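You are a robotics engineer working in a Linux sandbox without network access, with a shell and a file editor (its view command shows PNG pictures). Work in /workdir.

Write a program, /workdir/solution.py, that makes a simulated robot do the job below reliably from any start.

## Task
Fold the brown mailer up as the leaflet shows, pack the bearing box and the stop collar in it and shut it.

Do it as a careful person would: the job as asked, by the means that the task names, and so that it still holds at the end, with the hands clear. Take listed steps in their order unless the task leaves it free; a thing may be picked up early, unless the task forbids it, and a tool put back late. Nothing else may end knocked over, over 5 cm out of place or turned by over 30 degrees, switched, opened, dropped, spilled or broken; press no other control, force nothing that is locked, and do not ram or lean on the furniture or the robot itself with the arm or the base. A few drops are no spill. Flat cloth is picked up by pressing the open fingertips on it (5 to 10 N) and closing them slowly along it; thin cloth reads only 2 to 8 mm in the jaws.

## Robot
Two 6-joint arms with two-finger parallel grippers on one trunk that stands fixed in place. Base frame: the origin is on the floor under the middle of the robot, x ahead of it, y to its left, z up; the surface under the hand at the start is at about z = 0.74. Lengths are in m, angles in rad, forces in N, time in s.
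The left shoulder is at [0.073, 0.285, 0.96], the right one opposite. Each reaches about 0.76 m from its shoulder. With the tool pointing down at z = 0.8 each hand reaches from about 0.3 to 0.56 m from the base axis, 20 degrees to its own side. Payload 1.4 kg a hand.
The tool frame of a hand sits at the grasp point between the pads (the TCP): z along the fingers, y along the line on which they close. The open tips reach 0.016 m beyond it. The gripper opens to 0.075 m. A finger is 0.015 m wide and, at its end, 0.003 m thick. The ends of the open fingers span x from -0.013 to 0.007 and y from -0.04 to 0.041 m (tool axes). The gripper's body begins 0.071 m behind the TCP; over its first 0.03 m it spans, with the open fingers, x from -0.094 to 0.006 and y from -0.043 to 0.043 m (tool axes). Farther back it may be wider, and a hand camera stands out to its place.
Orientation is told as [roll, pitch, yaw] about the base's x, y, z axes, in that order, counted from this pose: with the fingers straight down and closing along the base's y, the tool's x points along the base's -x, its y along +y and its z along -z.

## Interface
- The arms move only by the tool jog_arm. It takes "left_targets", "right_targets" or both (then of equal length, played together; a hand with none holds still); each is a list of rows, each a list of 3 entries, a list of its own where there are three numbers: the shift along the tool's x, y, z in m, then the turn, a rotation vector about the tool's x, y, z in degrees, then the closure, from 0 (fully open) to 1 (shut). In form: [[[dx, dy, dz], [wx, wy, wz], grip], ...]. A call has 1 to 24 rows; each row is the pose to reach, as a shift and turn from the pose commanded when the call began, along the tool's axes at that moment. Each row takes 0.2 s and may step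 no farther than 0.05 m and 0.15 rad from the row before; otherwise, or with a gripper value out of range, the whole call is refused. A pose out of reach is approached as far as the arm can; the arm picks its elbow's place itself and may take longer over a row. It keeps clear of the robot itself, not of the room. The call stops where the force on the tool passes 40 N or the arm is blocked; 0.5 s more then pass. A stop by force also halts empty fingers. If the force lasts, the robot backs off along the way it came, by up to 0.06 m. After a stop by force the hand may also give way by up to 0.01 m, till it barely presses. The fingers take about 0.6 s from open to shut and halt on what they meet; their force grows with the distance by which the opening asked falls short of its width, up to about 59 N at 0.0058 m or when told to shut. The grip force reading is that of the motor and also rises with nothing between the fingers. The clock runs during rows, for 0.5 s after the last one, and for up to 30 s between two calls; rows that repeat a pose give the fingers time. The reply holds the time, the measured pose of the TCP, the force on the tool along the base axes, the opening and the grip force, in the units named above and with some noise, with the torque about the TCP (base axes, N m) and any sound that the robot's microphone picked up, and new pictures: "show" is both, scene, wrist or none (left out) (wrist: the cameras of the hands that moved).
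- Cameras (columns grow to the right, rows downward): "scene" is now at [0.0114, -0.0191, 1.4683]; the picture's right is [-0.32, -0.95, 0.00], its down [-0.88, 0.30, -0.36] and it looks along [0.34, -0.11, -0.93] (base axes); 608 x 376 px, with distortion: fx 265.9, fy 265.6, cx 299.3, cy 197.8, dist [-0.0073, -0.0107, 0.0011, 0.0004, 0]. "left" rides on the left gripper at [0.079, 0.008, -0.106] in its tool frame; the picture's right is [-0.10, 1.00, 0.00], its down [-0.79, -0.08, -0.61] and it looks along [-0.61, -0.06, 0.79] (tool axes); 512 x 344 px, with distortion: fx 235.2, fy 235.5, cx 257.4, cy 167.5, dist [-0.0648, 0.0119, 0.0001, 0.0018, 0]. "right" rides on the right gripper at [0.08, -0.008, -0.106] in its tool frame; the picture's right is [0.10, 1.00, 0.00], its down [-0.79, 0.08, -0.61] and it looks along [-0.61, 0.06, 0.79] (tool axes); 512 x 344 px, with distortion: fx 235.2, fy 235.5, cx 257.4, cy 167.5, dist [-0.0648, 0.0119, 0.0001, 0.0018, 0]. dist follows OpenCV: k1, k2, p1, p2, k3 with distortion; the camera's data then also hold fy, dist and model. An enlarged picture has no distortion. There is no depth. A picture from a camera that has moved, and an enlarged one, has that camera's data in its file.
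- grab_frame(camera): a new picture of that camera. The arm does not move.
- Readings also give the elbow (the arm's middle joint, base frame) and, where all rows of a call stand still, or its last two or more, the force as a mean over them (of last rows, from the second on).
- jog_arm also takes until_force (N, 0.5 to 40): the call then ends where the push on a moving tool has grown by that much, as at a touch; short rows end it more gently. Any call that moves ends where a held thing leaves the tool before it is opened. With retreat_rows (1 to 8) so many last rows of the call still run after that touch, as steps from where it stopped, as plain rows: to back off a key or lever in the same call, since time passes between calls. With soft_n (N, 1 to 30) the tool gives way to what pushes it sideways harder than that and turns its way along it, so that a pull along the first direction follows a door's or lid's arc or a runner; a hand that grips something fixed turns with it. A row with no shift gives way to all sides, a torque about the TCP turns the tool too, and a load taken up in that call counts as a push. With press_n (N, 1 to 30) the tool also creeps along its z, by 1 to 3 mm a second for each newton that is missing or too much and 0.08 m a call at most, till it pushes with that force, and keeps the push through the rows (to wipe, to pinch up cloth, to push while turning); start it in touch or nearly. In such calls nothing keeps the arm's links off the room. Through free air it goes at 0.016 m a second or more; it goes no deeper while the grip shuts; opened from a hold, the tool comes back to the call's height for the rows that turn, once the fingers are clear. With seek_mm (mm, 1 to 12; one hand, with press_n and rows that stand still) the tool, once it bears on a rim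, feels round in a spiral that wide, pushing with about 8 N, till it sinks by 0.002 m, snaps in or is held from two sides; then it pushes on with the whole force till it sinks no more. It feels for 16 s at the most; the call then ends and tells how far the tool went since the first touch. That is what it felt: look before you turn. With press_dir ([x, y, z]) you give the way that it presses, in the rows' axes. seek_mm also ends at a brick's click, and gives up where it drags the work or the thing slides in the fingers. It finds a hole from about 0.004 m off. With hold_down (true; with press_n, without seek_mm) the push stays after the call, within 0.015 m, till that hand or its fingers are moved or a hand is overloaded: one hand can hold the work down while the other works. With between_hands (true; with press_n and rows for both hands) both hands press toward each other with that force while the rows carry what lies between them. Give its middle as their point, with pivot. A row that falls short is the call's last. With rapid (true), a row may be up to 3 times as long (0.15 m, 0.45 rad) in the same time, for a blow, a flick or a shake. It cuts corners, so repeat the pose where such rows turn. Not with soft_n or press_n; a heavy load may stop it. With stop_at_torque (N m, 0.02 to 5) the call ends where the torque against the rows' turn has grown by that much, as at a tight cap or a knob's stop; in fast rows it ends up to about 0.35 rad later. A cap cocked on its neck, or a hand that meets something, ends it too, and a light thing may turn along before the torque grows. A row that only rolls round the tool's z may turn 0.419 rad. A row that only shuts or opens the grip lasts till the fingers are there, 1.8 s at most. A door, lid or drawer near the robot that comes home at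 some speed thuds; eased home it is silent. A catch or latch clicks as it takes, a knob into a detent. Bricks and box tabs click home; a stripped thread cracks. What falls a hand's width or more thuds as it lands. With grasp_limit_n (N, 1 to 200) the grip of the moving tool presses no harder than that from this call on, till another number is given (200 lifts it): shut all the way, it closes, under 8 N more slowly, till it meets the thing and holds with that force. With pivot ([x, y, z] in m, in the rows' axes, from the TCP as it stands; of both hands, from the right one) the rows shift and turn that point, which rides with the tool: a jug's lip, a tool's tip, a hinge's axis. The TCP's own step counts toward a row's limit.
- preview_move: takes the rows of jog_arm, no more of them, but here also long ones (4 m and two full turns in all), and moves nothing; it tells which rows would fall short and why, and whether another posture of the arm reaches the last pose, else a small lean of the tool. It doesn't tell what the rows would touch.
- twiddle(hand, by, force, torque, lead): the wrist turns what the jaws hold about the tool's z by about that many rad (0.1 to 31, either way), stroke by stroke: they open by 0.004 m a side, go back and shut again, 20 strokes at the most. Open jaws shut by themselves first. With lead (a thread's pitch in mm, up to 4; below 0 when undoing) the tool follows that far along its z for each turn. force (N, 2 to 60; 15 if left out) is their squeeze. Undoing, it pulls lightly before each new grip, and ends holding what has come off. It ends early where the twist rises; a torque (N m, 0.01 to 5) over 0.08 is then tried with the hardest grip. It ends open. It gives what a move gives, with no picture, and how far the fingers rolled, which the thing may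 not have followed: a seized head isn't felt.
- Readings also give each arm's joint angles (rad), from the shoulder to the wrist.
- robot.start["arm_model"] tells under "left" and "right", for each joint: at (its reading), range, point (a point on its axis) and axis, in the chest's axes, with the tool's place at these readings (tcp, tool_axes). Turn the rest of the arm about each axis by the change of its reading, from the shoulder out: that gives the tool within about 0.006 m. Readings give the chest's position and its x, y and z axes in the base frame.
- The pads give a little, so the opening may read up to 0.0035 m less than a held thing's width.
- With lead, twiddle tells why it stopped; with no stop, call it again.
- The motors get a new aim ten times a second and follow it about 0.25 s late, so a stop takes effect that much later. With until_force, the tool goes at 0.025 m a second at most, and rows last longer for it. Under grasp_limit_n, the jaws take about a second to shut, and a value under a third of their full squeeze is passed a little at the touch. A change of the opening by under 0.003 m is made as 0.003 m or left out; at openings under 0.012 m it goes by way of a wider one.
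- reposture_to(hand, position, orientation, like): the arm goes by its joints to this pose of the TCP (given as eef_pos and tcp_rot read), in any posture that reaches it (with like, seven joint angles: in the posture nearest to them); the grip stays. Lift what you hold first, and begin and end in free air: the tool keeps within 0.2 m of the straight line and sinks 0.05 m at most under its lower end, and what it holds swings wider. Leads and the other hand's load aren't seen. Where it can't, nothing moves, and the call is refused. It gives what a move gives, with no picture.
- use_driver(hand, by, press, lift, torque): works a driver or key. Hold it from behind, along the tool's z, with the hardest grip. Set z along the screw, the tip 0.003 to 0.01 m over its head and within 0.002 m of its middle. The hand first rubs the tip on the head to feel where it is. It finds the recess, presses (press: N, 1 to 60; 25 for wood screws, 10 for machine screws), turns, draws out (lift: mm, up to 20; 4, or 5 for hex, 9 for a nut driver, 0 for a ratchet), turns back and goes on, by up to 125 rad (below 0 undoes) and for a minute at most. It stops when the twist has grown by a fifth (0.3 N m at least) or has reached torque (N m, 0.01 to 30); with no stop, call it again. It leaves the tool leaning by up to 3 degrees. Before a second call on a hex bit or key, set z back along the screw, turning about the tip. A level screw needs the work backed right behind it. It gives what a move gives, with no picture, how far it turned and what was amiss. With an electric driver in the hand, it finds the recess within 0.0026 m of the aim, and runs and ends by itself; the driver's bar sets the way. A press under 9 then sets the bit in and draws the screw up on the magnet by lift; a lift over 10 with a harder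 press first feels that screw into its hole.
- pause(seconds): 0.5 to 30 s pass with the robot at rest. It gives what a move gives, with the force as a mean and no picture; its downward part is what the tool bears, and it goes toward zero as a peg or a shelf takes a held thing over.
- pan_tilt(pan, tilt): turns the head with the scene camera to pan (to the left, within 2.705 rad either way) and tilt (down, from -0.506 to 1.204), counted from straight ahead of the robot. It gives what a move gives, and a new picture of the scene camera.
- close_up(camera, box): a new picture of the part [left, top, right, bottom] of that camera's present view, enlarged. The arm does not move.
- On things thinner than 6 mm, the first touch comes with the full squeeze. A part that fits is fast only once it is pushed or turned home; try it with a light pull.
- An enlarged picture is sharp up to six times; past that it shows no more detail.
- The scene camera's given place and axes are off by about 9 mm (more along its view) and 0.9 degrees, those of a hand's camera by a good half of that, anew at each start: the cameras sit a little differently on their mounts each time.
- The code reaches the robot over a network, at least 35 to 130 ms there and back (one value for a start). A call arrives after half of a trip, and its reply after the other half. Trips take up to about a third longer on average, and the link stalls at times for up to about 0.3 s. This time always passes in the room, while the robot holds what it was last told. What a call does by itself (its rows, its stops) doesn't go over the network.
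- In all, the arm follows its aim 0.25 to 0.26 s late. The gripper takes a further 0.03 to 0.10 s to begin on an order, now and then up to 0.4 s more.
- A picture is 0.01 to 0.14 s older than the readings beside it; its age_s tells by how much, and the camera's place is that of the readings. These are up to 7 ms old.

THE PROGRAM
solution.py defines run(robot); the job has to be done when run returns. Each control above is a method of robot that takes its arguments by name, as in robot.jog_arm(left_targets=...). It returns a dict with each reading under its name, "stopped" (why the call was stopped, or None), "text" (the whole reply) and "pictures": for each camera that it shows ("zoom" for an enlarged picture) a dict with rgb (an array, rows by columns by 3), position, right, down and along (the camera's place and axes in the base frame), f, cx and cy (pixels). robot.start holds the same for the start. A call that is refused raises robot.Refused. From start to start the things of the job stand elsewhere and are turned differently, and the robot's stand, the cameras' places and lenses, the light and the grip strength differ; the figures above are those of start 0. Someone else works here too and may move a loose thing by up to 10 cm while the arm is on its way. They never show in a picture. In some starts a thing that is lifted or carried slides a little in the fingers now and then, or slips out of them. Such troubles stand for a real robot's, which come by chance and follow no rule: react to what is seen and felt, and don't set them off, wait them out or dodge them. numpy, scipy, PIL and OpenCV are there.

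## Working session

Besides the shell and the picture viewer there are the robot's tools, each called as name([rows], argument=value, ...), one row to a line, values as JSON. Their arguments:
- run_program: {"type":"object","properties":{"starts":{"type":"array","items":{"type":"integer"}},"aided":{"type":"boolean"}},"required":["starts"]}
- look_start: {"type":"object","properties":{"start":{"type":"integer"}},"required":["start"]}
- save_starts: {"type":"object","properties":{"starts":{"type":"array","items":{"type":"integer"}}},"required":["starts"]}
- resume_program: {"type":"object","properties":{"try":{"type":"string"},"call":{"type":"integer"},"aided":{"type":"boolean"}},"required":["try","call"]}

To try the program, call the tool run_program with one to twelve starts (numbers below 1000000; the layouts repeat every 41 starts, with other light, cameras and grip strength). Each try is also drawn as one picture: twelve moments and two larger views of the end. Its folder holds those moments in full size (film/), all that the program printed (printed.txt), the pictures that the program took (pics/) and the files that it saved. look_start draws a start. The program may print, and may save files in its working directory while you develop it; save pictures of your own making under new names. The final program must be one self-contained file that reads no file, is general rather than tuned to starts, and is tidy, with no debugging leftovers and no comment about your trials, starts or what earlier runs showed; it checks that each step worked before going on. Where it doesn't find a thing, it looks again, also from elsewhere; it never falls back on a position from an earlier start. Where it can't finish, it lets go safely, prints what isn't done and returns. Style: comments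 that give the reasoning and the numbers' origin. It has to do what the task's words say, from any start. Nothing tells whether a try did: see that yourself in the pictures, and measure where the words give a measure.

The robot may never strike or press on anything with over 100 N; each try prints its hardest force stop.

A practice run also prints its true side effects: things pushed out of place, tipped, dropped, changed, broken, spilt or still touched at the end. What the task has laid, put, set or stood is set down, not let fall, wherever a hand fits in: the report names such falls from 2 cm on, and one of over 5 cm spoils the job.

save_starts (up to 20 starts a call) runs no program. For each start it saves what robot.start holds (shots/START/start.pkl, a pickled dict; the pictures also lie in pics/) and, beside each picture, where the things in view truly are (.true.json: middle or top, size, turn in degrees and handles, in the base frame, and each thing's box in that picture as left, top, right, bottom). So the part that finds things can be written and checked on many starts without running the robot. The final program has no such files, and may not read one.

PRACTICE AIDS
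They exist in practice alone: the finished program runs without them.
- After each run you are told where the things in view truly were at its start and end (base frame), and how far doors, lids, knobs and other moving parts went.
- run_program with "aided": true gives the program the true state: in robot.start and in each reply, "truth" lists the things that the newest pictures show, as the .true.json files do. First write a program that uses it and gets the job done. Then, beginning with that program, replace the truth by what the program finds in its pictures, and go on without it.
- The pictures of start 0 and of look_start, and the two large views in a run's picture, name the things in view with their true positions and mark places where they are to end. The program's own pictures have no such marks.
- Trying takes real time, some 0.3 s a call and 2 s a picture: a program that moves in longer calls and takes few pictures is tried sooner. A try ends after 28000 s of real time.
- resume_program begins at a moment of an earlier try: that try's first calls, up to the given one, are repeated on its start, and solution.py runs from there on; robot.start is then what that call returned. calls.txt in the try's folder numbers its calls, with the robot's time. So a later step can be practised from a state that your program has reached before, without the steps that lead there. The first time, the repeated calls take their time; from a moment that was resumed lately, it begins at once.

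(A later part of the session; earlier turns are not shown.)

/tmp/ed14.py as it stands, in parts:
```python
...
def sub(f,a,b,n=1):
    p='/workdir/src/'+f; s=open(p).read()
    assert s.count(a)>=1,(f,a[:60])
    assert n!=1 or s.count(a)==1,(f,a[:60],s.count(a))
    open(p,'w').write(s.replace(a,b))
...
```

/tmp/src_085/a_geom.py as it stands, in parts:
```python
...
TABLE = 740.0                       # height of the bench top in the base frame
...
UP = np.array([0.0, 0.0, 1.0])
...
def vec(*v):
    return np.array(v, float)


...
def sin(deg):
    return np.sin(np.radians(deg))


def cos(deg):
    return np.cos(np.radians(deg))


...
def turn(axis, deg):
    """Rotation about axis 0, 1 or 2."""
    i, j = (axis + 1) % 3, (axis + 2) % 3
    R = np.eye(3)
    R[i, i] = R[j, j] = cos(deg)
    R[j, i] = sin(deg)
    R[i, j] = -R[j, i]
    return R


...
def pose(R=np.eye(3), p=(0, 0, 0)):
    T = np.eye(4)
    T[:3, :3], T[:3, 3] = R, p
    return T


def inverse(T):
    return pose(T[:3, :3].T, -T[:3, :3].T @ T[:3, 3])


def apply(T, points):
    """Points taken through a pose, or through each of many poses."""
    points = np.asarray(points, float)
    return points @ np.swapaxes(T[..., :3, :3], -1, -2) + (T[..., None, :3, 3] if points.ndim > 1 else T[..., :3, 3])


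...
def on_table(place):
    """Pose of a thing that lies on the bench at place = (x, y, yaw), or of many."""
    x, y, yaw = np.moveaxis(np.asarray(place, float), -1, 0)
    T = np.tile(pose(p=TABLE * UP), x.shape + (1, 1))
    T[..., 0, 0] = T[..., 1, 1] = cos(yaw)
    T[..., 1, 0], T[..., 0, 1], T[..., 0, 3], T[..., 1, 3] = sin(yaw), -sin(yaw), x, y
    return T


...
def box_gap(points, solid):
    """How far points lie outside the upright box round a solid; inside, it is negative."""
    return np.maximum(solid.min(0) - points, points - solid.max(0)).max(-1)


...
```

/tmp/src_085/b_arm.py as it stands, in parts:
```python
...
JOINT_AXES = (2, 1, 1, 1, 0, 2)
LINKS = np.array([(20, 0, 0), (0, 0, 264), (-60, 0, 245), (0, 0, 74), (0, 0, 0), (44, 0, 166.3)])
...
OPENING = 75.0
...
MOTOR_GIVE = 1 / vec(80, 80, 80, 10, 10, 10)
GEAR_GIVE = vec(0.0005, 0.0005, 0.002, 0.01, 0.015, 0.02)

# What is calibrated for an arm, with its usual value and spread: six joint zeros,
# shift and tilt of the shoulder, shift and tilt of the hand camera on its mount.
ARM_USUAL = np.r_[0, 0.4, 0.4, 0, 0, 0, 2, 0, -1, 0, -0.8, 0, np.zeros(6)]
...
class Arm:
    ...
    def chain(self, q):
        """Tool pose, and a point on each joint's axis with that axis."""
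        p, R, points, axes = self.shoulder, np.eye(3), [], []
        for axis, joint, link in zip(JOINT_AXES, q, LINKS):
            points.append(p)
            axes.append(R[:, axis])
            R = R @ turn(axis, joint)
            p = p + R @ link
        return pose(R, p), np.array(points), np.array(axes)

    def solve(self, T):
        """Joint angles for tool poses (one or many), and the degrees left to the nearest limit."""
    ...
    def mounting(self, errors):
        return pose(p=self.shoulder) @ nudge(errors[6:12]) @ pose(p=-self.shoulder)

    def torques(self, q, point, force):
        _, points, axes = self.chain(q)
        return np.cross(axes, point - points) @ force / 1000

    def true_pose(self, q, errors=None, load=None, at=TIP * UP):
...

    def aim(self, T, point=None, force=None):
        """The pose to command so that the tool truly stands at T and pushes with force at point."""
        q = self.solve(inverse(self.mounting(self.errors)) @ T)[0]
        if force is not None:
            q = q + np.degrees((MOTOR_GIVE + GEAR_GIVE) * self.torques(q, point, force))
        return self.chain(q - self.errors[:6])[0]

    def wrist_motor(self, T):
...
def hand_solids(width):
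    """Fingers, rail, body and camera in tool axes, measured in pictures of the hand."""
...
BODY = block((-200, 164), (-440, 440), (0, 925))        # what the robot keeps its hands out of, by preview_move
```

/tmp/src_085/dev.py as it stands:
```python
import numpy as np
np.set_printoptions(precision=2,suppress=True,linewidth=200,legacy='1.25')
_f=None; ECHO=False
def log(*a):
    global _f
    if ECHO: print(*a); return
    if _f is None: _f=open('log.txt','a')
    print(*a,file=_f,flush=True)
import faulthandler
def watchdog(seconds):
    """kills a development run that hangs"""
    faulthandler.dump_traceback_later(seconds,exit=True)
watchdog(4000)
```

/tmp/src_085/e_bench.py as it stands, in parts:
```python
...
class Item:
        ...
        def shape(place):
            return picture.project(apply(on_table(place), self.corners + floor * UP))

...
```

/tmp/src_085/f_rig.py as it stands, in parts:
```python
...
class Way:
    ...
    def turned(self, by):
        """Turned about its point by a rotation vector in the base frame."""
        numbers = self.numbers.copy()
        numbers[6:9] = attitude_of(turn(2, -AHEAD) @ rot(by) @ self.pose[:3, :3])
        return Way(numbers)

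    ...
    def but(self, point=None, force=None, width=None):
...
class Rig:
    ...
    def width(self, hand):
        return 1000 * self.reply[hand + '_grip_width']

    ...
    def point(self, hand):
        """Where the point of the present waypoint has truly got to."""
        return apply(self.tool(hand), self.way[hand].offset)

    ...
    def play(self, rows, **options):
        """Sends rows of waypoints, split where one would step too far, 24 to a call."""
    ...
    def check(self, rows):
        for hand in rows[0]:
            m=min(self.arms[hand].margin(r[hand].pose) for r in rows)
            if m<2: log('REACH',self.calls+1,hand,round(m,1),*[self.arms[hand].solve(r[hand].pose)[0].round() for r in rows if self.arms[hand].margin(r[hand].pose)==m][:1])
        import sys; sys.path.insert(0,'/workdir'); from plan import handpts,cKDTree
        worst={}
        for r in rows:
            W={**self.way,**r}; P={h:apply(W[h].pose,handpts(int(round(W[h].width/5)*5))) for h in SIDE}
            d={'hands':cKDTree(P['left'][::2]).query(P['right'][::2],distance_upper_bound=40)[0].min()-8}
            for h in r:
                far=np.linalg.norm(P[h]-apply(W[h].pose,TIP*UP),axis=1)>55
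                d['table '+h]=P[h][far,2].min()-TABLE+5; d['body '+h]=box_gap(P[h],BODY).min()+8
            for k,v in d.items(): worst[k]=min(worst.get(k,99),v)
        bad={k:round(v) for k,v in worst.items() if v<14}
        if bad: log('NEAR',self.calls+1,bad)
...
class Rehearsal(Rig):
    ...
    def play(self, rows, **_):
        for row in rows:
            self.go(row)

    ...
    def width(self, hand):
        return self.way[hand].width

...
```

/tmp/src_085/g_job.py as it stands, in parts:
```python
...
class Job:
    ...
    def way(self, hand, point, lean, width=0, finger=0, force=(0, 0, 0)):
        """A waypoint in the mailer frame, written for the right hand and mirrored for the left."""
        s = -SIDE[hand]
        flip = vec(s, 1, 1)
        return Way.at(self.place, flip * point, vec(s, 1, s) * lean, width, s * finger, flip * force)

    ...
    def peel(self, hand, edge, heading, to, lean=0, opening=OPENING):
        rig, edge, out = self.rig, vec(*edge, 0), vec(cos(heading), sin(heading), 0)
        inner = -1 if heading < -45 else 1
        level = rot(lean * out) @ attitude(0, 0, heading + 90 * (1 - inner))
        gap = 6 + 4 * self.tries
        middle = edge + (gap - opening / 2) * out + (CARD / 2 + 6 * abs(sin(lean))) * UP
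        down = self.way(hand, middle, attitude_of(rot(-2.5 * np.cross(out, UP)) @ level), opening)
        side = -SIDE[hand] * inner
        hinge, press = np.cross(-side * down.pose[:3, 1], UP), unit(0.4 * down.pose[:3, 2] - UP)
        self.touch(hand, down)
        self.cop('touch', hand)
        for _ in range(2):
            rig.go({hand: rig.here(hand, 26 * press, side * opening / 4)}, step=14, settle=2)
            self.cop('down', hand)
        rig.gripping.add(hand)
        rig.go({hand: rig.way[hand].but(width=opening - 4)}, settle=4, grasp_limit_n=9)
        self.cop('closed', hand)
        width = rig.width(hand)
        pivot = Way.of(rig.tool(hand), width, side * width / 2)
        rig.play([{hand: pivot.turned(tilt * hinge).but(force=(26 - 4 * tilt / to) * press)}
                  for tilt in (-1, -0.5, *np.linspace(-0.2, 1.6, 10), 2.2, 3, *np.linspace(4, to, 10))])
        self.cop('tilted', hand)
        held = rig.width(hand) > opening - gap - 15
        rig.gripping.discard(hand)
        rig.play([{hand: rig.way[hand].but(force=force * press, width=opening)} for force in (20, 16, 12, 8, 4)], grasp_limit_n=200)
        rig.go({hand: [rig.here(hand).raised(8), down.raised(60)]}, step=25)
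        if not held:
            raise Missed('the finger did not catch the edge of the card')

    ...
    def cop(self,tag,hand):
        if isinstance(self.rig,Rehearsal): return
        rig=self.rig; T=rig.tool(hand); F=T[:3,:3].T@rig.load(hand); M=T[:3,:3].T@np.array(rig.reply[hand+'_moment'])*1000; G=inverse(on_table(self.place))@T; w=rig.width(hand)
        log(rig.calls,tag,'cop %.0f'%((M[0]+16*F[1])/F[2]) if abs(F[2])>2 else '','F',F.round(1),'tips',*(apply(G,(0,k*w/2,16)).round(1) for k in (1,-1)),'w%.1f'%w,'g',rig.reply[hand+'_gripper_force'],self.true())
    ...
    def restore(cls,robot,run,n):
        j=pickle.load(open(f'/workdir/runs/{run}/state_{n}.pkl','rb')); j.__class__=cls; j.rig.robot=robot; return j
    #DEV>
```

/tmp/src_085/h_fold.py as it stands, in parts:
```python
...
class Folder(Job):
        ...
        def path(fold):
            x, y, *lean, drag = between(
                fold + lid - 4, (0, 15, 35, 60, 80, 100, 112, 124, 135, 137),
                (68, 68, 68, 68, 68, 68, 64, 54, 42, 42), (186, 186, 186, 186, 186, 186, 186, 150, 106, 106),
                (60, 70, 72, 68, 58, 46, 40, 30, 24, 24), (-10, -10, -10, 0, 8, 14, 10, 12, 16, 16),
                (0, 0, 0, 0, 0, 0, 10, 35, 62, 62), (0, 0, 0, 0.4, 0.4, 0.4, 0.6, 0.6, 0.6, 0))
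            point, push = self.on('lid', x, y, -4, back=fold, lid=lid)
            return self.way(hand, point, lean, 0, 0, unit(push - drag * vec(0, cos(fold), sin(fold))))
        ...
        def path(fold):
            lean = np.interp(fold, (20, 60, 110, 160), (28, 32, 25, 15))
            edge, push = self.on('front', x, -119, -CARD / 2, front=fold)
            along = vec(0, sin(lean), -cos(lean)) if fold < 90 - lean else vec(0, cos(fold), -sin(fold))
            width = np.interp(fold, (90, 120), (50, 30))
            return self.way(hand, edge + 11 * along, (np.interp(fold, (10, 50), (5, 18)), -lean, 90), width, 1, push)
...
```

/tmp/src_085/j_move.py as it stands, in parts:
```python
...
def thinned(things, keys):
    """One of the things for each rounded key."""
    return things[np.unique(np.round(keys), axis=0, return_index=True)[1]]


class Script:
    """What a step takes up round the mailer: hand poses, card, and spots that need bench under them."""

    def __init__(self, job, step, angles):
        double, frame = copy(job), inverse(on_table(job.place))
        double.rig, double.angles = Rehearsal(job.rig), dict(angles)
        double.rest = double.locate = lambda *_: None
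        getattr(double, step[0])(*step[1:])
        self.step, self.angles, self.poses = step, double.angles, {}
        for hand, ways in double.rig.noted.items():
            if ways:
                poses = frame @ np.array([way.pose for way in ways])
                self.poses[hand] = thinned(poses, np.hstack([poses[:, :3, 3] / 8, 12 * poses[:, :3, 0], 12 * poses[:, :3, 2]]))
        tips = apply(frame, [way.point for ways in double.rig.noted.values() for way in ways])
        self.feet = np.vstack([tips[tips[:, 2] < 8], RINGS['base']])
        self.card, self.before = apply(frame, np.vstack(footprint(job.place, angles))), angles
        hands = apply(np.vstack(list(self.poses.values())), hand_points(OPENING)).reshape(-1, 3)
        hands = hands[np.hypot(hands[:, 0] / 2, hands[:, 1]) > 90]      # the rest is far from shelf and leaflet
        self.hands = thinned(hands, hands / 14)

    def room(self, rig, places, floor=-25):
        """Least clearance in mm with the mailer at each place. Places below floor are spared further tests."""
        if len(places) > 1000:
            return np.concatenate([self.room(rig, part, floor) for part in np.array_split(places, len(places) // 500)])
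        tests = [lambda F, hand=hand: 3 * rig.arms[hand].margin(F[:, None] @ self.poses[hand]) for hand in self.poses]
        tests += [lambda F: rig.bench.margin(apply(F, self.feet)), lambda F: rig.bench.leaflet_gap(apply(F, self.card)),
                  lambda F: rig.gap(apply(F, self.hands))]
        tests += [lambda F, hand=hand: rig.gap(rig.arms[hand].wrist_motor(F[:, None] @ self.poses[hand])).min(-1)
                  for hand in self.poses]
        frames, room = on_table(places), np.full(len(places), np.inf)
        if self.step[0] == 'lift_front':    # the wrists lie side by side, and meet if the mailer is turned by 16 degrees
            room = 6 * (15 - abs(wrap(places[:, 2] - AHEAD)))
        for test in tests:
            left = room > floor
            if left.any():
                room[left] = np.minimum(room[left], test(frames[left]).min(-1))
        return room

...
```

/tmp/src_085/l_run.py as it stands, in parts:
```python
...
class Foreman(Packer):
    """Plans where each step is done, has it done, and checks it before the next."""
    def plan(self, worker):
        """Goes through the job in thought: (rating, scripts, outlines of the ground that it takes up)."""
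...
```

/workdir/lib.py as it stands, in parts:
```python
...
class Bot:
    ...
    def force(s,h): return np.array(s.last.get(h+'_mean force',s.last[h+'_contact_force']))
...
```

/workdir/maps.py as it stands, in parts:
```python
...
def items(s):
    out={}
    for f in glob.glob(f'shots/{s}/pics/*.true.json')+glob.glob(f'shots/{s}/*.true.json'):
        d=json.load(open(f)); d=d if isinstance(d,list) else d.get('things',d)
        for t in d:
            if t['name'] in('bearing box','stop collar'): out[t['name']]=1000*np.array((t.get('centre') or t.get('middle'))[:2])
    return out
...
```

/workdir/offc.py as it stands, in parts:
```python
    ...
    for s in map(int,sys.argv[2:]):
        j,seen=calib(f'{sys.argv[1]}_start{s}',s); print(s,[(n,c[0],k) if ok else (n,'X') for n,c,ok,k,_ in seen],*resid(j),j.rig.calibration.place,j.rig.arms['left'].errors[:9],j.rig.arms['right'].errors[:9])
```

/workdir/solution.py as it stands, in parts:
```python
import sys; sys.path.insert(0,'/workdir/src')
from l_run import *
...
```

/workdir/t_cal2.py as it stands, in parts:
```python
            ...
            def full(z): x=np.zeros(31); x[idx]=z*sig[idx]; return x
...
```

```bash
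cd /workdir; cp /tmp/sol_main.py solution.py; grep -n "\.aim(" src/*.py | cut -c1-120; cat > /tmp/e15.py <<'E'
exec(open('/tmp/ed14.py').read())
sub('a_geom.py','''    """Rotation about axis 0, 1 or 2."""
    i, j = (axis + 1) % 3, (axis + 2) % 3
    R = np.eye(3)
    R[i, i] = R[j, j] = cos(deg)
    R[j, i] = sin(deg)
    R[i, j] = -R[j, i]
    return R
''','''    """Rotation about axis 0, 1 or 2, or many such."""
    i, j = (axis + 1) % 3, (axis + 2) % 3
    R, s = np.zeros(np.shape(deg) + (3, 3)), sin(deg)
    R[..., i, i] = R[..., j, j] = cos(deg)
    R[..., axis, axis], R[..., j, i], R[..., i, j] = 1, s, -s
    return R
''')
sub('a_geom.py','''    T = np.eye(4)
    T[:3, :3], T[:3, 3] = R, p
    return T
''','''    T = np.zeros(R.shape[:-2] + (4, 4))
    T[..., :3, :3], T[..., :3, 3], T[..., 3, 3] = R, p, 1
    return T
''')
sub('a_geom.py','''    x, y, yaw = np.moveaxis(np.asarray(place, float), -1, 0)
    T = np.tile(pose(p=TABLE * UP), x.shape + (1, 1))
    T[..., 0, 0] = T[..., 1, 1] = cos(yaw)
    T[..., 1, 0], T[..., 0, 1], T[..., 0, 3], T[..., 1, 3] = sin(yaw), -sin(yaw), x, y
    return T
''','''    place = np.asarray(place, float)
    return pose(turn(2, place[..., 2]), place * (1, 1, 0) + TABLE * UP)
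''')
sub('b_arm.py','''        p, R, points, axes = self.shoulder, np.eye(3), [], []
        for axis, joint, link in zip(JOINT_AXES, q, LINKS):
            points.append(p)
            axes.append(R[:, axis])
            R = R @ turn(axis, joint)
            p = p + R @ link
        return pose(R, p), np.array(points), np.array(axes)
''','''        p, R = self.shoulder, np.eye(3)
        points, axes = np.zeros((2, *q.shape, 3))
        for k, (axis, link) in enumerate(zip(JOINT_AXES, LINKS)):
            R = R @ turn(axis, q[..., k])
            points[..., k, :], axes[..., k, :] = p, R[..., axis]
            p = p + R @ link
        return pose(R, p), points, axes
''')
sub('b_arm.py','''        return np.cross(axes, point - points) @ force / 1000
''','''        return (np.cross(axes, point[..., None, :] - points) * force[..., None, :]).sum(-1) / 1000
''')
sub('b_arm.py','''    def aim(self, T, point=None, force=None):
        """The pose to command so that the tool truly stands at T and pushes with force at point."""
        q = self.solve(inverse(self.mounting(self.errors)) @ T)[0]
        if force is not None:
            q = q + np.degrees((MOTOR_GIVE + GEAR_GIVE) * self.torques(q, point, force))
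        return self.chain(q - self.errors[:6])[0]
''','''    def aim(self, T, point, force):
        """The pose to command so that the tool truly stands at T and pushes with force at point."""
        q = self.solve(inverse(self.mounting(self.errors)) @ T)[0]
        give = np.degrees((MOTOR_GIVE + GEAR_GIVE) * self.torques(q, point, force))
        self.asked = give  #DEV
        give = give / np.maximum(abs(give / MOST_GIVE).max(-1, keepdims=True), 1)
        return self.chain(q + give - self.errors[:6])[0]
''')
sub('b_arm.py','''GEAR_GIVE = vec(0.0005, 0.0005, 0.002, 0.01, 0.015, 0.02)
''','''GEAR_GIVE = vec(0.0005, 0.0005, 0.002, 0.01, 0.015, 0.02)
# The robot calls an arm blocked once a big joint trails its aim by 10.5 degrees or a wrist joint by 13.
MOST_GIVE = vec(9.7, 9.7, 9.7, 11.7, 11.7, 11.7)
''')
sub('f_rig.py','''        import sys; sys.path.insert(0,'/workdir'); from plan''','''        for hand in rows[0]:
            if (k:=abs(self.arms[hand].asked/MOST_GIVE).max())>1: log('CAP',self.calls+1,hand,round(k,2),self.arms[hand].asked.round(1))
        import sys; sys.path.insert(0,'/workdir'); from plan''')
sub('j_move.py','''        self.step, self.angles, self.poses = step, double.angles, {}
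        for hand, ways in double.rig.noted.items():
            if ways:
                poses = frame @ np.array([way.pose for way in ways])
                self.poses[hand] = thinned(poses, np.hstack([poses[:, :3, 3] / 8, 12 * poses[:, :3, 0], 12 * poses[:, :3, 2]]))
''','''        self.step, self.angles, self.poses, self.pushes = step, double.angles, {}, {}
        for hand, ways in double.rig.noted.items():
            if ways:
                # Each way as columns that a pose can carry: the tool's pose, then point and force.
                table = frame @ np.array([np.column_stack([way.pose, (*way.point, 1), (*way.force, 0)]) for way in ways])
                keys = np.hstack([table[:, :3, 3] / 8, 12 * table[:, :3, 0], 12 * table[:, :3, 2], table[:, :3, 5] / 3])
                firm = np.linalg.norm(table[:, :3, 5], axis=1) > 15
                self.poses[hand] = thinned(table[..., :4], keys[:, :9])
                if firm.any():
                    self.pushes[hand] = thinned(table[firm], keys[firm] / 2)
''')
sub('j_move.py','''        frames, room = on_table(places), np.full(len(places), np.inf)
''','''        tests += [lambda F, hand=hand: push_room(rig.arms[hand], F[:, None] @ self.pushes[hand]) for hand in self.pushes]
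        frames, room = on_table(places), np.full(len(places), np.inf)
''')
sub('j_move.py','''class Script:''','''def push_room(arm, pushes):
    """Clearance of the commands for firm pushes, which lie up to 150 mm beyond the hand.

    They too must keep to the joints' limits and off the robot's body, though with less to spare."""
    aims = arm.aim(pushes[..., :4], pushes[..., :3, 4], pushes[..., :3, 5])
    corners = apply(aims, np.vstack(hand_solids(OPENING)[8:]))
    return np.minimum(box_gap(corners, BODY).min(-1) + 16, 3 * arm.solve(aims)[1] + 12)


class Script:''')
sub('g_job.py','''        rig.play([{hand: pivot.turned(tilt * hinge).but(force=(26 - 4 * tilt / to) * press)}
                  for tilt in (-1, -0.5, *np.linspace(-0.2, 1.6, 10), 2.2, 3, *np.linspace(4, to, 10))])
        self.cop('tilted', hand)
        held = rig.width(hand) > opening - gap - 15
''','''        rows = [{hand: pivot.turned(tilt * hinge).but(force=(26 - 4 * tilt / to) * press)}
                for tilt in (-1, -0.5, *np.linspace(-0.2, 1.6, 10), 2.2, 3, *np.linspace(4, to, 10))]
        rig.play(rows[:-2])
        held = rig.width(hand) > opening - gap - 15
        self.cop('tilting', hand)
        rig.play(rows[-2:])
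        self.cop('tilted', hand)
''')
E
python /tmp/e15.py; cat > /tmp/m9.py <<'E'
import sys,time,glob,re; sys.path.insert(0,'/workdir'); sys.path.insert(0,'/workdir/src')
from l_run import *
import dev,l_run; dev.watchdog(560)
for s in map(int,sys.argv[2:]):
    run=f'{sys.argv[1]}_start{s}'; n=min(int(re.findall(r'\d+',f)[-1]) for f in glob.glob(f'runs/{run}/state_*'))
    j=Foreman.restore(None,run,n); j.tries=0
    t=time.time(); out=[]; l_run.log=lambda *a:out.append(f'{a[2][0][:9]}{a[3].astype(int)}{a[4]}x{a[5]}/{a[6]}'.replace('  ',' ').replace('[ ','['))
    for h in('right','left'): out.append('\n   '+h[0]); out.append(round(j.plan(h)[0]))
    print(s,j.place.round(),round(time.time()-t),*out,flush=True)
E
timeout 570 python /tmp/m9.py 085 12 7 8 3
```

```text
src/f_rig.py:131:        return self.arms[hand].aim(way.pose, way.point, way.force)
src/f_rig.py:141:                before = self.aim(hand, now[hand]) if rows else self.commanded[hand]
src/f_rig.py:142:                change = as_nudge(inverse(before) @ self.aim(hand, goal[hand]))
src/f_rig.py:158:            change = {hand: as_nudge(inverse(before[hand]) @ self.aim(hand, row[hand])) for hand in han
12 [301.  38. -95.] 16 
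   r lift_back[300 45 -96]22x1/0 lift_fron[450 45 -92]30x1/1 fold_back[420 -60 -106]30x3/1 ear_in[430 -30 -84]30x2/1 ear_in[440 15 -92]23x7/1 fold_wing[340 60 -82]30x1/0 fold_wing[350  0 -86]30x2/0 -35 
   l lift_back[310 -30 -65]17x1/1 lift_fron[450 90 -86]27x1/1 fold_back[430 75 -80]33x3/1 ear_in[430  30 -100]32x2/1 ear_in[430 15 -84]30x7/1 fold_wing[370  0 -88]30x1/0 fold_wing[350 45 -84]27x2/0 -35
7 [301.  47. -99.] 14 
   r lift_back[300 45 -98]26x1/0 lift_fron[450 45 -94]31x1/1 fold_back[410 -30 -106]26x3/1 ear_in[460 -45 -90]32x8/1 reach_in[360 30 -88]30x2/0 fold_wing[360 -15 -90]30x2/0 -30 
   l lift_back[320 45 -74]32x1/1 lift_fron[450 75 -80]27x4/1 ear_in[430  30 -100]30x2/1 ear_in[430  0 -84]30x7/1 fold_wing[370 -15 -90]31x1/0 fold_wing[360 30 -88]30x2/0 -30
8 [ 376. -122. -102.] 12 
   r lift_back[370 -120 -100]30x1/1 lift_fron[450 -75 -100]27x4/1 ear_in[450 -30 -90]28x9/1 fold_wing[380  0 -92]30x1/0 fold_wing[380 -45 -96]31x2/0 -25 
   l lift_back[340 -15 -98]32x1/1 lift_fron[450 30 -88]22x5/1 ear_in[450 -15 -90]28x8/1 fold_wing[390 -45 -96]31x1/0 fold_wing[380  0 -92]31x2/0 -25
3 [ 358.   18. -116.] 9 
   r lift_back[360  15 -115]36x1/0 lift_fron[460  0 -100]30x1/1 fold_back[410  15 -106]26x2/1 ear_in[350 -45 -100]29x2/1 ear_in[470 45 -94]28x7/1 reach_in[440 15 -94]31x1/0 fold_wing[350 -30 -96]21x1/0 fold_wing[350 -45 -94]28x2/0 -40 
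   l lift_back[340 -15 -98]-1x1/1 lift_fron[450  0 -90]32x1/1 fold_back[430  0 -80]28x3/1 ear_in[390 -60 -106]23x2/1 ear_in[470 45 -94]28x6/1 reach_in[350 -45 -94]27x2/0 fold_wing[340 -45 -98]22x1/0 shut[350 -60 -88]34x1/0 -58
```

run_program(starts=[8,12,15,16,17,18,19,44,46,55], aided=true)

```text
start 8: the program ran to its end; ended at 466 s after 234 calls; force stops 0; side effects: none; picture: runs/087_start8/film.png
truly, at the start (base frame, m): brown mailer middle [0.38, -0.196, 0.741], turned -69.0 degrees; bearing box middle [0.391, 0.217, 0.749], turned 128.0 degrees; brown mailer inside top [0.384, -0.194, 0.743], turned -69.0 degrees; stop collar middle [0.55, -0.389, 0.748], turned 141.0 degrees; brown mailer right front ear middle [0.34, -0.334, 0.741], turned to -0.0 degrees (shut 90.0, open 0.0); brown mailer right inner wall middle [0.449, -0.377, 0.741], turned to 0.0 degrees (shut 90.0, open 0.0); brown mailer right wall top middle [0.437, -0.345, 0.741], turned to 0.0 degrees (shut 90.0, open 0.0); brown mailer right outer wall middle [0.424, -0.313, 0.741], turned to -0.0 degrees (shut 90.0, open 0.0); brown mailer front wall middle [0.298, -0.227, 0.741], turned to 0.0 degrees (shut 90.0, open 0.0)
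truly, at the end (base frame, m): brown mailer middle [0.431, -0.086, 0.802], turned -92.0 degrees; bearing box middle [0.326, 0.318, 0.749], turned 91.0 degrees; brown mailer inside top [0.433, -0.086, 0.798], turned -92.0 degrees; brown mailer right front ear middle [0.427, -0.204, 0.881], turned to -1.3 degrees (shut 90.0, open 0.0); brown mailer right inner wall middle [0.426, -0.28, 0.796], turned to -0.1 degrees (shut 90.0, open 0.0); brown mailer left inner wall middle [0.438, 0.108, 0.809], turned to 1.2 degrees (shut 90.0, open 0.0); brown mailer right wall top middle [0.427, -0.246, 0.797], turned to -0.1 degrees (shut 90.0, open 0.0); brown mailer left front ear middle [0.433, 0.026, 0.888], turned to -0.3 degrees (shut 90.0, open 0.0); brown mailer left wall top middle [0.436, 0.073, 0.807], turned to 1.1 degrees (shut 90.0, open 0.0); brown mailer right outer wall middle [0.428, -0.211, 0.798], turned to -0.1 degrees (shut 90.0, open 0.0); brown mailer left outer wall middle [0.435, 0.039, 0.806], turned to 0.4 degrees (shut 90.0, open 0.0); brown mailer right back ear middle [0.47, -0.201, 0.745], turned to -1.3 degrees (shut 90.0, open 0.0); brown mailer front wall middle [0.431, -0.089, 0.886], turned to 35.6 degrees (shut 90.0, open 0.0); brown mailer left back ear middle [0.477, 0.029, 0.748], turned to -11.6 degrees (shut 90.0, open 0.0); brown mailer right lid wing middle [0.559, -0.193, 0.746], turned to 1.2 degrees (shut 90.0, open 0.0); brown mailer left lid wing middle [0.564, 0.017, 0.748], turned to -11.2 degrees (shut 90.0, open 0.0)
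truly, parts that move: brown mailer right front ear turns from 90 (shut) to 0 (open) degrees: -0 at the start, -2.1 to -0 on the way, -1.3 at the end; brown mailer right inner wall turns from 90 (shut) to 0 (open) degrees: 0 at the start, -0.1 to 0 on the way, -0.1 at the end; brown mailer right wall top turns from 90 (shut) to 0 (open) degrees: 0 at the start, -0.1 to 0 on the way, -0.1 at the end; brown mailer right outer wall turns from 90 (shut) to 0 (open) degrees: -0 at the start, -1.3 to 0.9 on the way, -0.1 at the end; brown mailer front wall turns from 90 (shut) to 0 (open) degrees: 0 at the start, 0 to 80.3 on the way, 35.6 at the end; brown mailer left outer wall turns from 90 (shut) to 0 (open) degrees: -0 at the start, -0.1 to 5.2 on the way, 0.4 at the end; brown mailer left wall top turns from 90 (shut) to 0 (open) degrees: 0 at the start, -0.3 to 4.1 on the way, 1.1 at the end; brown mailer left back ear turns from 90 (shut) to 0 (open) degrees: 0 at the start, -78.3 to 0 on the way, -11.6 at the end

start 12: the program ran to its end; ended at 1060 s after 549 calls; force stops 1, the hardest at 40 N; side effects: none; picture: runs/087_start12/film.png
truly, at the start (base frame, m): brown mailer middle [0.314, -0.164, 0.741], turned -148.0 degrees; bearing box middle [0.252, 0.066, 0.749], turned 45.0 degrees; brown mailer inside top [0.316, -0.167, 0.743], turned -148.0 degrees; stop collar middle [0.25, -0.473, 0.748], turned -12.0 degrees; brown mailer right lid wing middle [0.318, -0.368, 0.741], turned to 0.0 degrees (shut 90.0, open 0.0); brown mailer front wall middle [0.267, -0.09, 0.741], turned to 0.0 degrees (shut 90.0, open 0.0); brown mailer left front ear middle [0.364, -0.029, 0.741], turned to -0.0 degrees (shut 90.0, open 0.0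); brown mailer right back ear middle [0.263, -0.299, 0.741], turned to 0.0 degrees (shut 90.0, open 0.0); brown mailer tuck flap middle [0.451, -0.381, 0.741], turned to -0.0 degrees (shut 90.0, open 0.0); brown mailer lid middle [0.407, -0.311, 0.741], turned to -0.0 degrees (shut 90.0, open 0.0); brown mailer right front ear middle [0.17, -0.152, 0.741], turned to -0.0 degrees (shut 90.0, open 0.0); brown mailer left outer wall middle [0.419, -0.097, 0.741], turned to -0.0 degrees (shut 90.0, open 0.0); brown mailer left wall top middle [0.449, -0.078, 0.741], turned to 0.0 degrees (shut 90.0, open 0.0); brown mailer back wall middle [0.361, -0.239, 0.741], turned to -0.0 degrees (shut 90.0, open 0.0); brown mailer right outer wall middle [0.208, -0.231, 0.741], turned to -0.0 degrees (shut 90.0, open 0.0); brown mailer left inner wall middle [0.477, -0.06, 0.741], turned to 0.0 degrees (shut 90.0, open 0.0)
truly, at the end (base frame, m): brown mailer middle [0.352, 0.006, 0.741], turned -84.0 degrees; bearing box middle [0.345, 0.026, 0.752], turned 6.0 degrees; brown mailer left wall top middle [0.343, 0.095, 0.804], turned to 90.5 degrees (shut 90.0, open 0.0); brown mailer right wall top middle [0.361, -0.084, 0.805], turned to 86.5 degrees (shut 90.0, open 0.0); brown mailer left outer wall middle [0.343, 0.099, 0.773], turned to 89.6 degrees (shut 90.0, open 0.0); brown mailer right outer wall middle [0.361, -0.088, 0.773], turned to 89.6 degrees (shut 90.0, open 0.0); brown mailer right front ear middle [0.329, -0.087, 0.772], turned to 89.5 degrees (shut 90.0, open 0.0); brown mailer left inner wall middle [0.344, 0.092, 0.773], turned to 88.8 degrees (shut 90.0, open 0.0); brown mailer left lid wing middle [0.345, 0.086, 0.779], turned to 92.1 degrees (shut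 90.0, open 0.0); brown mailer right inner wall middle [0.361, -0.08, 0.774], turned to 92.8 degrees (shut 90.0, open 0.0); brown mailer right lid wing middle [0.361, -0.076, 0.779], turned to 89.7 degrees (shut 90.0, open 0.0); brown mailer left front ear middle [0.312, 0.092, 0.772], turned to 89.5 degrees (shut 90.0, open 0.0); brown mailer right back ear middle [0.392, -0.081, 0.771], turned to 89.5 degrees (shut 90.0, open 0.0); brown mailer lid middle [0.352, 0.006, 0.802], turned to 91.3 degrees (shut 90.0, open 0.0); brown mailer front wall middle [0.295, 0.0, 0.773], turned to 89.2 degrees (shut 90.0, open 0.0); brown mailer tuck flap middle [0.299, 0.0, 0.772], turned to 88.3 degrees (shut 90.0, open 0.0)
truly, parts that move: brown mailer right lid wing turns from 90 (shut) to 0 (open) degrees: 0 at the start, 0 to 168.7 on the way, 89.7 at the end; brown mailer front wall turns from 90 (shut) to 0 (open) degrees: 0 at the start, 0 to 161.5 on the way, 89.2 at the end; brown mailer left front ear turns from 90 (shut) to 0 (open) degrees: -0 at the start, -74 to 171.9 on the way, 89.5 at the end; brown mailer right back ear turns from 90 (shut) to 0 (open) degrees: 0 at the start, -74.6 to 155 on the way, 89.5 at the end; brown mailer tuck flap turns from 90 (shut) to 0 (open) degrees: -0 at the start, -6.5 to 110.8 on the way, 88.3 at the end; brown mailer lid turns from 90 (shut) to 0 (open) degrees: -0 at the start, -56.7 to 91.3 on the way, 91.3 at the end; brown mailer right front ear turns from 90 (shut) to 0 (open) degrees: -0 at the start, -74 to 168.8 on the way, 89.5 at the end; brown mailer left outer wall turns from 90 (shut) to 0 (open) degrees: -0 at the start, -0.8 to 90.4 on the way, 89.6 at the end

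start 15: the program ran to its end; ended at 1052 s after 559 calls; force stops 0; side effects: none; picture: runs/087_start15/film.png
truly, at the start (base frame, m): brown mailer middle [0.259, -0.116, 0.741], turned -60.0 degrees; bearing box middle [0.312, 0.119, 0.749], turned 51.0 degrees; brown mailer inside top [0.263, -0.114, 0.743], turned -60.0 degrees; stop collar middle [0.243, -0.358, 0.748], turned -69.0 degrees; brown mailer left back ear middle [0.277, 0.027, 0.741], turned to 0.0 degrees (shut 90.0, open 0.0); brown mailer left outer wall middle [0.197, -0.008, 0.741], turned to -0.0 degrees (shut 90.0, open 0.0); brown mailer left wall top middle [0.179, 0.023, 0.741], turned to 0.0 degrees (shut 90.0, open 0.0); brown mailer back wall middle [0.336, -0.072, 0.741], turned to -0.0 degrees (shut 90.0, open 0.0); brown mailer left lid wing middle [0.358, 0.063, 0.741], turned to 0.0 degrees (shut 90.0, open 0.0); brown mailer left inner wall middle [0.162, 0.052, 0.741], turned to 0.0 degrees (shut 90.0, open 0.0); brown mailer lid middle [0.41, -0.028, 0.741], turned to -0.0 degrees (shut 90.0, open 0.0); brown mailer right inner wall middle [0.356, -0.284, 0.741], turned to 0.0 degrees (shut 90.0, open 0.0); brown mailer right wall top middle [0.339, -0.254, 0.741], turned to 0.0 degrees (shut 90.0, open 0.0); brown mailer front wall middle [0.183, -0.16, 0.741], turned to 0.0 degrees (shut 90.0, open 0.0); brown mailer right outer wall middle [0.322, -0.224, 0.741], turned to -0.0 degrees (shut 90.0, open 0.0); brown mailer right front ear middle [0.242, -0.259, 0.741], turned to -0.0 degrees (shut 90.0, open 0.0)
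truly, at the end (base frame, m): brown mailer middle [0.39, -0.013, 0.741], turned -89.0 degrees; bearing box middle [0.383, 0.01, 0.752], turned 0.0 degrees; brown mailer right wall top middle [0.391, -0.103, 0.805], turned to 87.0 degrees (shut 90.0, open 0.0); brown mailer left wall top middle [0.389, 0.078, 0.805], turned to 86.8 degrees (shut 90.0, open 0.0); brown mailer right front ear middle [0.359, -0.103, 0.772], turned to 89.5 degrees (shut 90.0, open 0.0); brown mailer right outer wall middle [0.391, -0.106, 0.773], turned to 89.6 degrees (shut 90.0, open 0.0); brown mailer left front ear middle [0.357, 0.077, 0.772], turned to 89.5 degrees (shut 90.0, open 0.0); brown mailer left outer wall middle [0.389, 0.081, 0.773], turned to 89.6 degrees (shut 90.0, open 0.0); brown mailer right inner wall middle [0.391, -0.099, 0.774], turned to 92.3 degrees (shut 90.0, open 0.0); brown mailer right lid wing middle [0.392, -0.094, 0.779], turned to 91.7 degrees (shut 90.0, open 0.0); brown mailer left inner wall middle [0.389, 0.074, 0.774], turned to 92.6 degrees (shut 90.0, open 0.0); brown mailer left lid wing middle [0.39, 0.069, 0.779], turned to 90.1 degrees (shut 90.0, open 0.0); brown mailer lid middle [0.39, -0.013, 0.802], turned to 91.2 degrees (shut 90.0, open 0.0); brown mailer front wall middle [0.333, -0.013, 0.773], turned to 89.2 degrees (shut 90.0, open 0.0); brown mailer tuck flap middle [0.336, -0.013, 0.772], turned to 88.4 degrees (shut 90.0, open 0.0); brown mailer back wall middle [0.446, -0.012, 0.773], turned to 91.2 degrees (shut 90.0, open 0.0)
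truly, parts that move: brown mailer left back ear turns from 90 (shut) to 0 (open) degrees: 0 at the start, -77.3 to 164.4 on the way, 89.5 at the end; brown mailer left outer wall turns from 90 (shut) to 0 (open) degrees: -0 at the start, -2 to 90.4 on the way, 89.6 at the end; brown mailer left wall top turns from 90 (shut) to 0 (open) degrees: 0 at the start, -0.6 to 97.9 on the way, 86.8 at the end; brown mailer back wall turns from 90 (shut) to 0 (open) degrees: -0 at the start, -0 to 162.1 on the way, 91.2 at the end; brown mailer left lid wing turns from 90 (shut) to 0 (open) degrees: 0 at the start, 0 to 169.9 on the way, 90.1 at the end; brown mailer left inner wall turns from 90 (shut) to 0 (open) degrees: 0 at the start, 0 to 110.4 on the way, 92.6 at the end; brown mailer lid turns from 90 (shut) to 0 (open) degrees: -0 at the start, -64.5 to 91.2 on the way, 91.2 at the end; brown mailer right inner wall turns from 90 (shut) to 0 (open) degrees: 0 at the start, -0.4 to 110.4 on the way, 92.3 at the end

start 16: the program ran to its end; ended at 1101 s after 578 calls; force stops 0; side effects: none; picture: runs/087_start16/film.png
truly, at the start (base frame, m): brown mailer middle [0.481, 0.015, 0.741], turned -65.0 degrees; bearing box middle [0.53, 0.336, 0.749], turned 149.0 degrees; brown mailer inside top [0.484, 0.016, 0.743], turned -65.0 degrees; stop collar middle [0.475, -0.233, 0.748], turned 179.0 degrees; brown mailer left inner wall middle [0.398, 0.19, 0.741], turned to 0.0 degrees (shut 90.0, open 0.0)
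truly, at the end (base frame, m): brown mailer middle [0.408, -0.013, 0.741], turned -91.0 degrees; bearing box middle [0.4, 0.009, 0.752], turned 179.0 degrees; brown mailer right wall top middle [0.407, -0.103, 0.805], turned to 87.5 degrees (shut 90.0, open 0.0); brown mailer left wall top middle [0.409, 0.077, 0.805], turned to 87.0 degrees (shut 90.0, open 0.0); brown mailer right front ear middle [0.375, -0.103, 0.772], turned to 89.5 degrees (shut 90.0, open 0.0); brown mailer left front ear middle [0.377, 0.078, 0.772], turned to 89.5 degrees (shut 90.0, open 0.0); brown mailer right outer wall middle [0.407, -0.106, 0.773], turned to 89.6 degrees (shut 90.0, open 0.0); brown mailer left outer wall middle [0.409, 0.081, 0.773], turned to 89.6 degrees (shut 90.0, open 0.0); brown mailer right inner wall middle [0.407, -0.099, 0.774], turned to 91.8 degrees (shut 90.0, open 0.0); brown mailer right lid wing middle [0.408, -0.094, 0.779], turned to 91.1 degrees (shut 90.0, open 0.0); brown mailer left inner wall middle [0.409, 0.074, 0.774], turned to 92.4 degrees (shut 90.0, open 0.0); brown mailer left lid wing middle [0.41, 0.069, 0.779], turned to 90.4 degrees (shut 90.0, open 0.0); brown mailer lid middle [0.408, -0.013, 0.802], turned to 91.2 degrees (shut 90.0, open 0.0); brown mailer front wall middle [0.351, -0.012, 0.773], turned to 89.2 degrees (shut 90.0, open 0.0); brown mailer tuck flap middle [0.354, -0.012, 0.772], turned to 88.4 degrees (shut 90.0, open 0.0); brown mailer back wall middle [0.464, -0.014, 0.773], turned to 91.1 degrees (shut 90.0, open 0.0)
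truly, parts that move: brown mailer left inner wall turns from 90 (shut) to 0 (open) degrees: 0 at the start, 0 to 110 on the way, 92.4 at the end; brown mailer left outer wall turns from 90 (shut) to 0 (open) degrees: -0 at the start, -2 to 90.4 on the way, 89.6 at the end; brown mailer left front ear turns from 90 (shut) to 0 (open) degrees: -0 at the start, -74 to 169.7 on the way, 89.5 at the end; brown mailer left wall top turns from 90 (shut) to 0 (open) degrees: 0 at the start, -0.6 to 97.8 on the way, 87 at the end; brown mailer front wall turns from 90 (shut) to 0 (open) degrees: 0 at the start, 0 to 161.6 on the way, 89.2 at the end; brown mailer left back ear turns from 90 (shut) to 0 (open) degrees: 0 at the start, -77.5 to 165.2 on the way, 89.5 at the end; brown mailer back wall turns from 90 (shut) to 0 (open) degrees: -0 at the start, -0 to 162 on the way, 91.1 at the end; brown mailer right front ear turns from 90 (shut) to 0 (open) degrees: -0 at the start, -74 to 168 on the way, 89.5 at the end

start 17: the program ran to its end; ended at 949 s after 518 calls; force stops 0; side effects: none; picture: runs/087_start17/film.png
truly, at the start (base frame, m): brown mailer middle [0.416, -0.052, 0.741], turned -105.0 degrees; bearing box middle [0.534, 0.222, 0.749], turned 45.0 degrees; brown mailer inside top [0.42, -0.053, 0.743], turned -105.0 degrees; stop collar middle [0.528, -0.239, 0.748], turned 26.0 degrees; brown mailer right inner wall middle [0.367, -0.24, 0.742], turned to -0.0 degrees (shut 90.0, open 0.0); brown mailer right wall top middle [0.376, -0.207, 0.742], turned to -0.0 degrees (shut 90.0, open 0.0); brown mailer right outer wall middle [0.385, -0.173, 0.742], turned to 0.0 degrees (shut 90.0, open 0.0); brown mailer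 right front ear middle [0.303, -0.141, 0.742], turned to 0.0 degrees (shut 90.0, open 0.0); brown mailer left inner wall middle [0.465, 0.136, 0.742], turned to 0.0 degrees (shut 90.0, open 0.0)
truly, at the end (base frame, m): brown mailer middle [0.364, -0.055, 0.741], turned -97.0 degrees; bearing box middle [0.363, -0.032, 0.752], turned 83.0 degrees; brown mailer right wall top middle [0.353, -0.144, 0.805], turned to 87.2 degrees (shut 90.0, open 0.0); brown mailer left wall top middle [0.375, 0.035, 0.805], turned to 89.2 degrees (shut 90.0, open 0.0); brown mailer left front ear middle [0.344, 0.039, 0.772], turned to 89.5 degrees (shut 90.0, open 0.0); brown mailer right outer wall middle [0.353, -0.148, 0.773], turned to 89.6 degrees (shut 90.0, open 0.0); brown mailer left outer wall middle [0.376, 0.038, 0.773], turned to 89.6 degrees (shut 90.0, open 0.0); brown mailer right inner wall middle [0.354, -0.14, 0.774], turned to 92.2 degrees (shut 90.0, open 0.0); brown mailer right lid wing middle [0.355, -0.136, 0.779], turned to 90.5 degrees (shut 90.0, open 0.0); brown mailer left inner wall middle [0.375, 0.031, 0.774], turned to 90.2 degrees (shut 90.0, open 0.0); brown mailer left lid wing middle [0.375, 0.026, 0.779], turned to 92.0 degrees (shut 90.0, open 0.0); brown mailer right front ear middle [0.322, -0.14, 0.772], turned to 89.5 degrees (shut 90.0, open 0.0); brown mailer lid middle [0.365, -0.055, 0.802], turned to 91.3 degrees (shut 90.0, open 0.0); brown mailer front wall middle [0.308, -0.048, 0.773], turned to 89.2 degrees (shut 90.0, open 0.0); brown mailer tuck flap middle [0.311, -0.048, 0.772], turned to 88.3 degrees (shut 90.0, open 0.0); brown mailer back wall middle [0.42, -0.062, 0.773], turned to 91.1 degrees (shut 90.0, open 0.0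)
truly, parts that move: brown mailer right inner wall turns from 90 (shut) to 0 (open) degrees: -0 at the start, -0 to 110.5 on the way, 92.2 at the end; brown mailer right wall top turns from 90 (shut) to 0 (open) degrees: -0 at the start, -1.1 to 97.9 on the way, 87.2 at the end; brown mailer right outer wall turns from 90 (shut) to 0 (open) degrees: 0 at the start, -1.6 to 90.4 on the way, 89.6 at the end; brown mailer right front ear turns from 90 (shut) to 0 (open) degrees: 0 at the start, -75.3 to 158.3 on the way, 89.5 at the end; brown mailer left inner wall turns from 90 (shut) to 0 (open) degrees: 0 at the start, 0 to 108 on the way, 90.2 at the end; brown mailer front wall turns from 90 (shut) to 0 (open) degrees: 0 at the start, 0 to 162.5 on the way, 89.2 at the end; brown mailer back wall turns from 90 (shut) to 0 (open) degrees: 0 at the start, 0 to 162.5 on the way, 91.1 at the end; brown mailer left outer wall turns from 90 (shut) to 0 (open) degrees: 0 at the start, -2.1 to 90.4 on the way, 89.6 at the end

start 18: the program ran to its end; ended at 967 s after 519 calls; force stops 0; side effects: none; picture: runs/087_start18/film.png
truly, at the start (base frame, m): brown mailer middle [0.4, -0.054, 0.741], turned -75.0 degrees; bearing box middle [0.478, 0.237, 0.749], turned 67.0 degrees; brown mailer inside top [0.404, -0.053, 0.743], turned -75.0 degrees; stop collar middle [0.357, -0.361, 0.748], turned 18.0 degrees; brown mailer left wall top middle [0.359, 0.1, 0.741], turned to 0.0 degrees (shut 90.0, open 0.0); brown mailer left outer wall middle [0.368, 0.067, 0.741], turned to -0.0 degrees (shut 90.0, open 0.0); brown mailer left inner wall middle [0.35, 0.133, 0.741], turned to 0.0 degrees (shut 90.0, open 0.0); brown mailer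 left front ear middle [0.287, 0.034, 0.741], turned to -0.0 degrees (shut 90.0, open 0.0); brown mailer left back ear middle [0.454, 0.08, 0.741], turned to 0.0 degrees (shut 90.0, open 0.0); brown mailer front wall middle [0.316, -0.077, 0.741], turned to 0.0 degrees (shut 90.0, open 0.0); brown mailer right front ear middle [0.347, -0.188, 0.741], turned to -0.0 degrees (shut 90.0, open 0.0); brown mailer back wall middle [0.485, -0.031, 0.741], turned to -0.0 degrees (shut 90.0, open 0.0); brown mailer left lid wing middle [0.542, 0.093, 0.741], turned to 0.0 degrees (shut 90.0, open 0.0); brown mailer right outer wall middle [0.433, -0.175, 0.741], turned to -0.0 degrees (shut 90.0, open 0.0); brown mailer right wall top middle [0.442, -0.208, 0.741], turned to 0.0 degrees (shut 90.0, open 0.0); brown mailer right inner wall middle [0.451, -0.241, 0.741], turned to 0.0 degrees (shut 90.0, open 0.0)
truly, at the end (base frame, m): brown mailer middle [0.379, -0.027, 0.741], turned -91.0 degrees; bearing box middle [0.371, -0.006, 0.752], turned 89.0 degrees; brown mailer right wall top middle [0.377, -0.117, 0.805], turned to 88.3 degrees (shut 90.0, open 0.0); brown mailer left wall top middle [0.381, 0.063, 0.805], turned to 87.9 degrees (shut 90.0, open 0.0); brown mailer right outer wall middle [0.377, -0.121, 0.773], turned to 89.6 degrees (shut 90.0, open 0.0); brown mailer right front ear middle [0.345, -0.117, 0.772], turned to 89.5 degrees (shut 90.0, open 0.0); brown mailer left front ear middle [0.349, 0.064, 0.772], turned to 89.5 degrees (shut 90.0, open 0.0); brown mailer left outer wall middle [0.381, 0.067, 0.773], turned to 89.6 degrees (shut 90.0, open 0.0); brown mailer right inner wall middle [0.377, -0.113, 0.774], turned to 91.0 degrees (shut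 90.0, open 0.0); brown mailer right lid wing middle [0.378, -0.108, 0.779], turned to 92.0 degrees (shut 90.0, open 0.0); brown mailer left inner wall middle [0.381, 0.059, 0.774], turned to 91.4 degrees (shut 90.0, open 0.0); brown mailer left lid wing middle [0.381, 0.055, 0.779], turned to 90.3 degrees (shut 90.0, open 0.0); brown mailer lid middle [0.379, -0.027, 0.802], turned to 91.2 degrees (shut 90.0, open 0.0); brown mailer front wall middle [0.322, -0.026, 0.773], turned to 89.2 degrees (shut 90.0, open 0.0); brown mailer tuck flap middle [0.325, -0.026, 0.772], turned to 88.3 degrees (shut 90.0, open 0.0); brown mailer back wall middle [0.435, -0.028, 0.773], turned to 91.1 degrees (shut 90.0, open 0.0)
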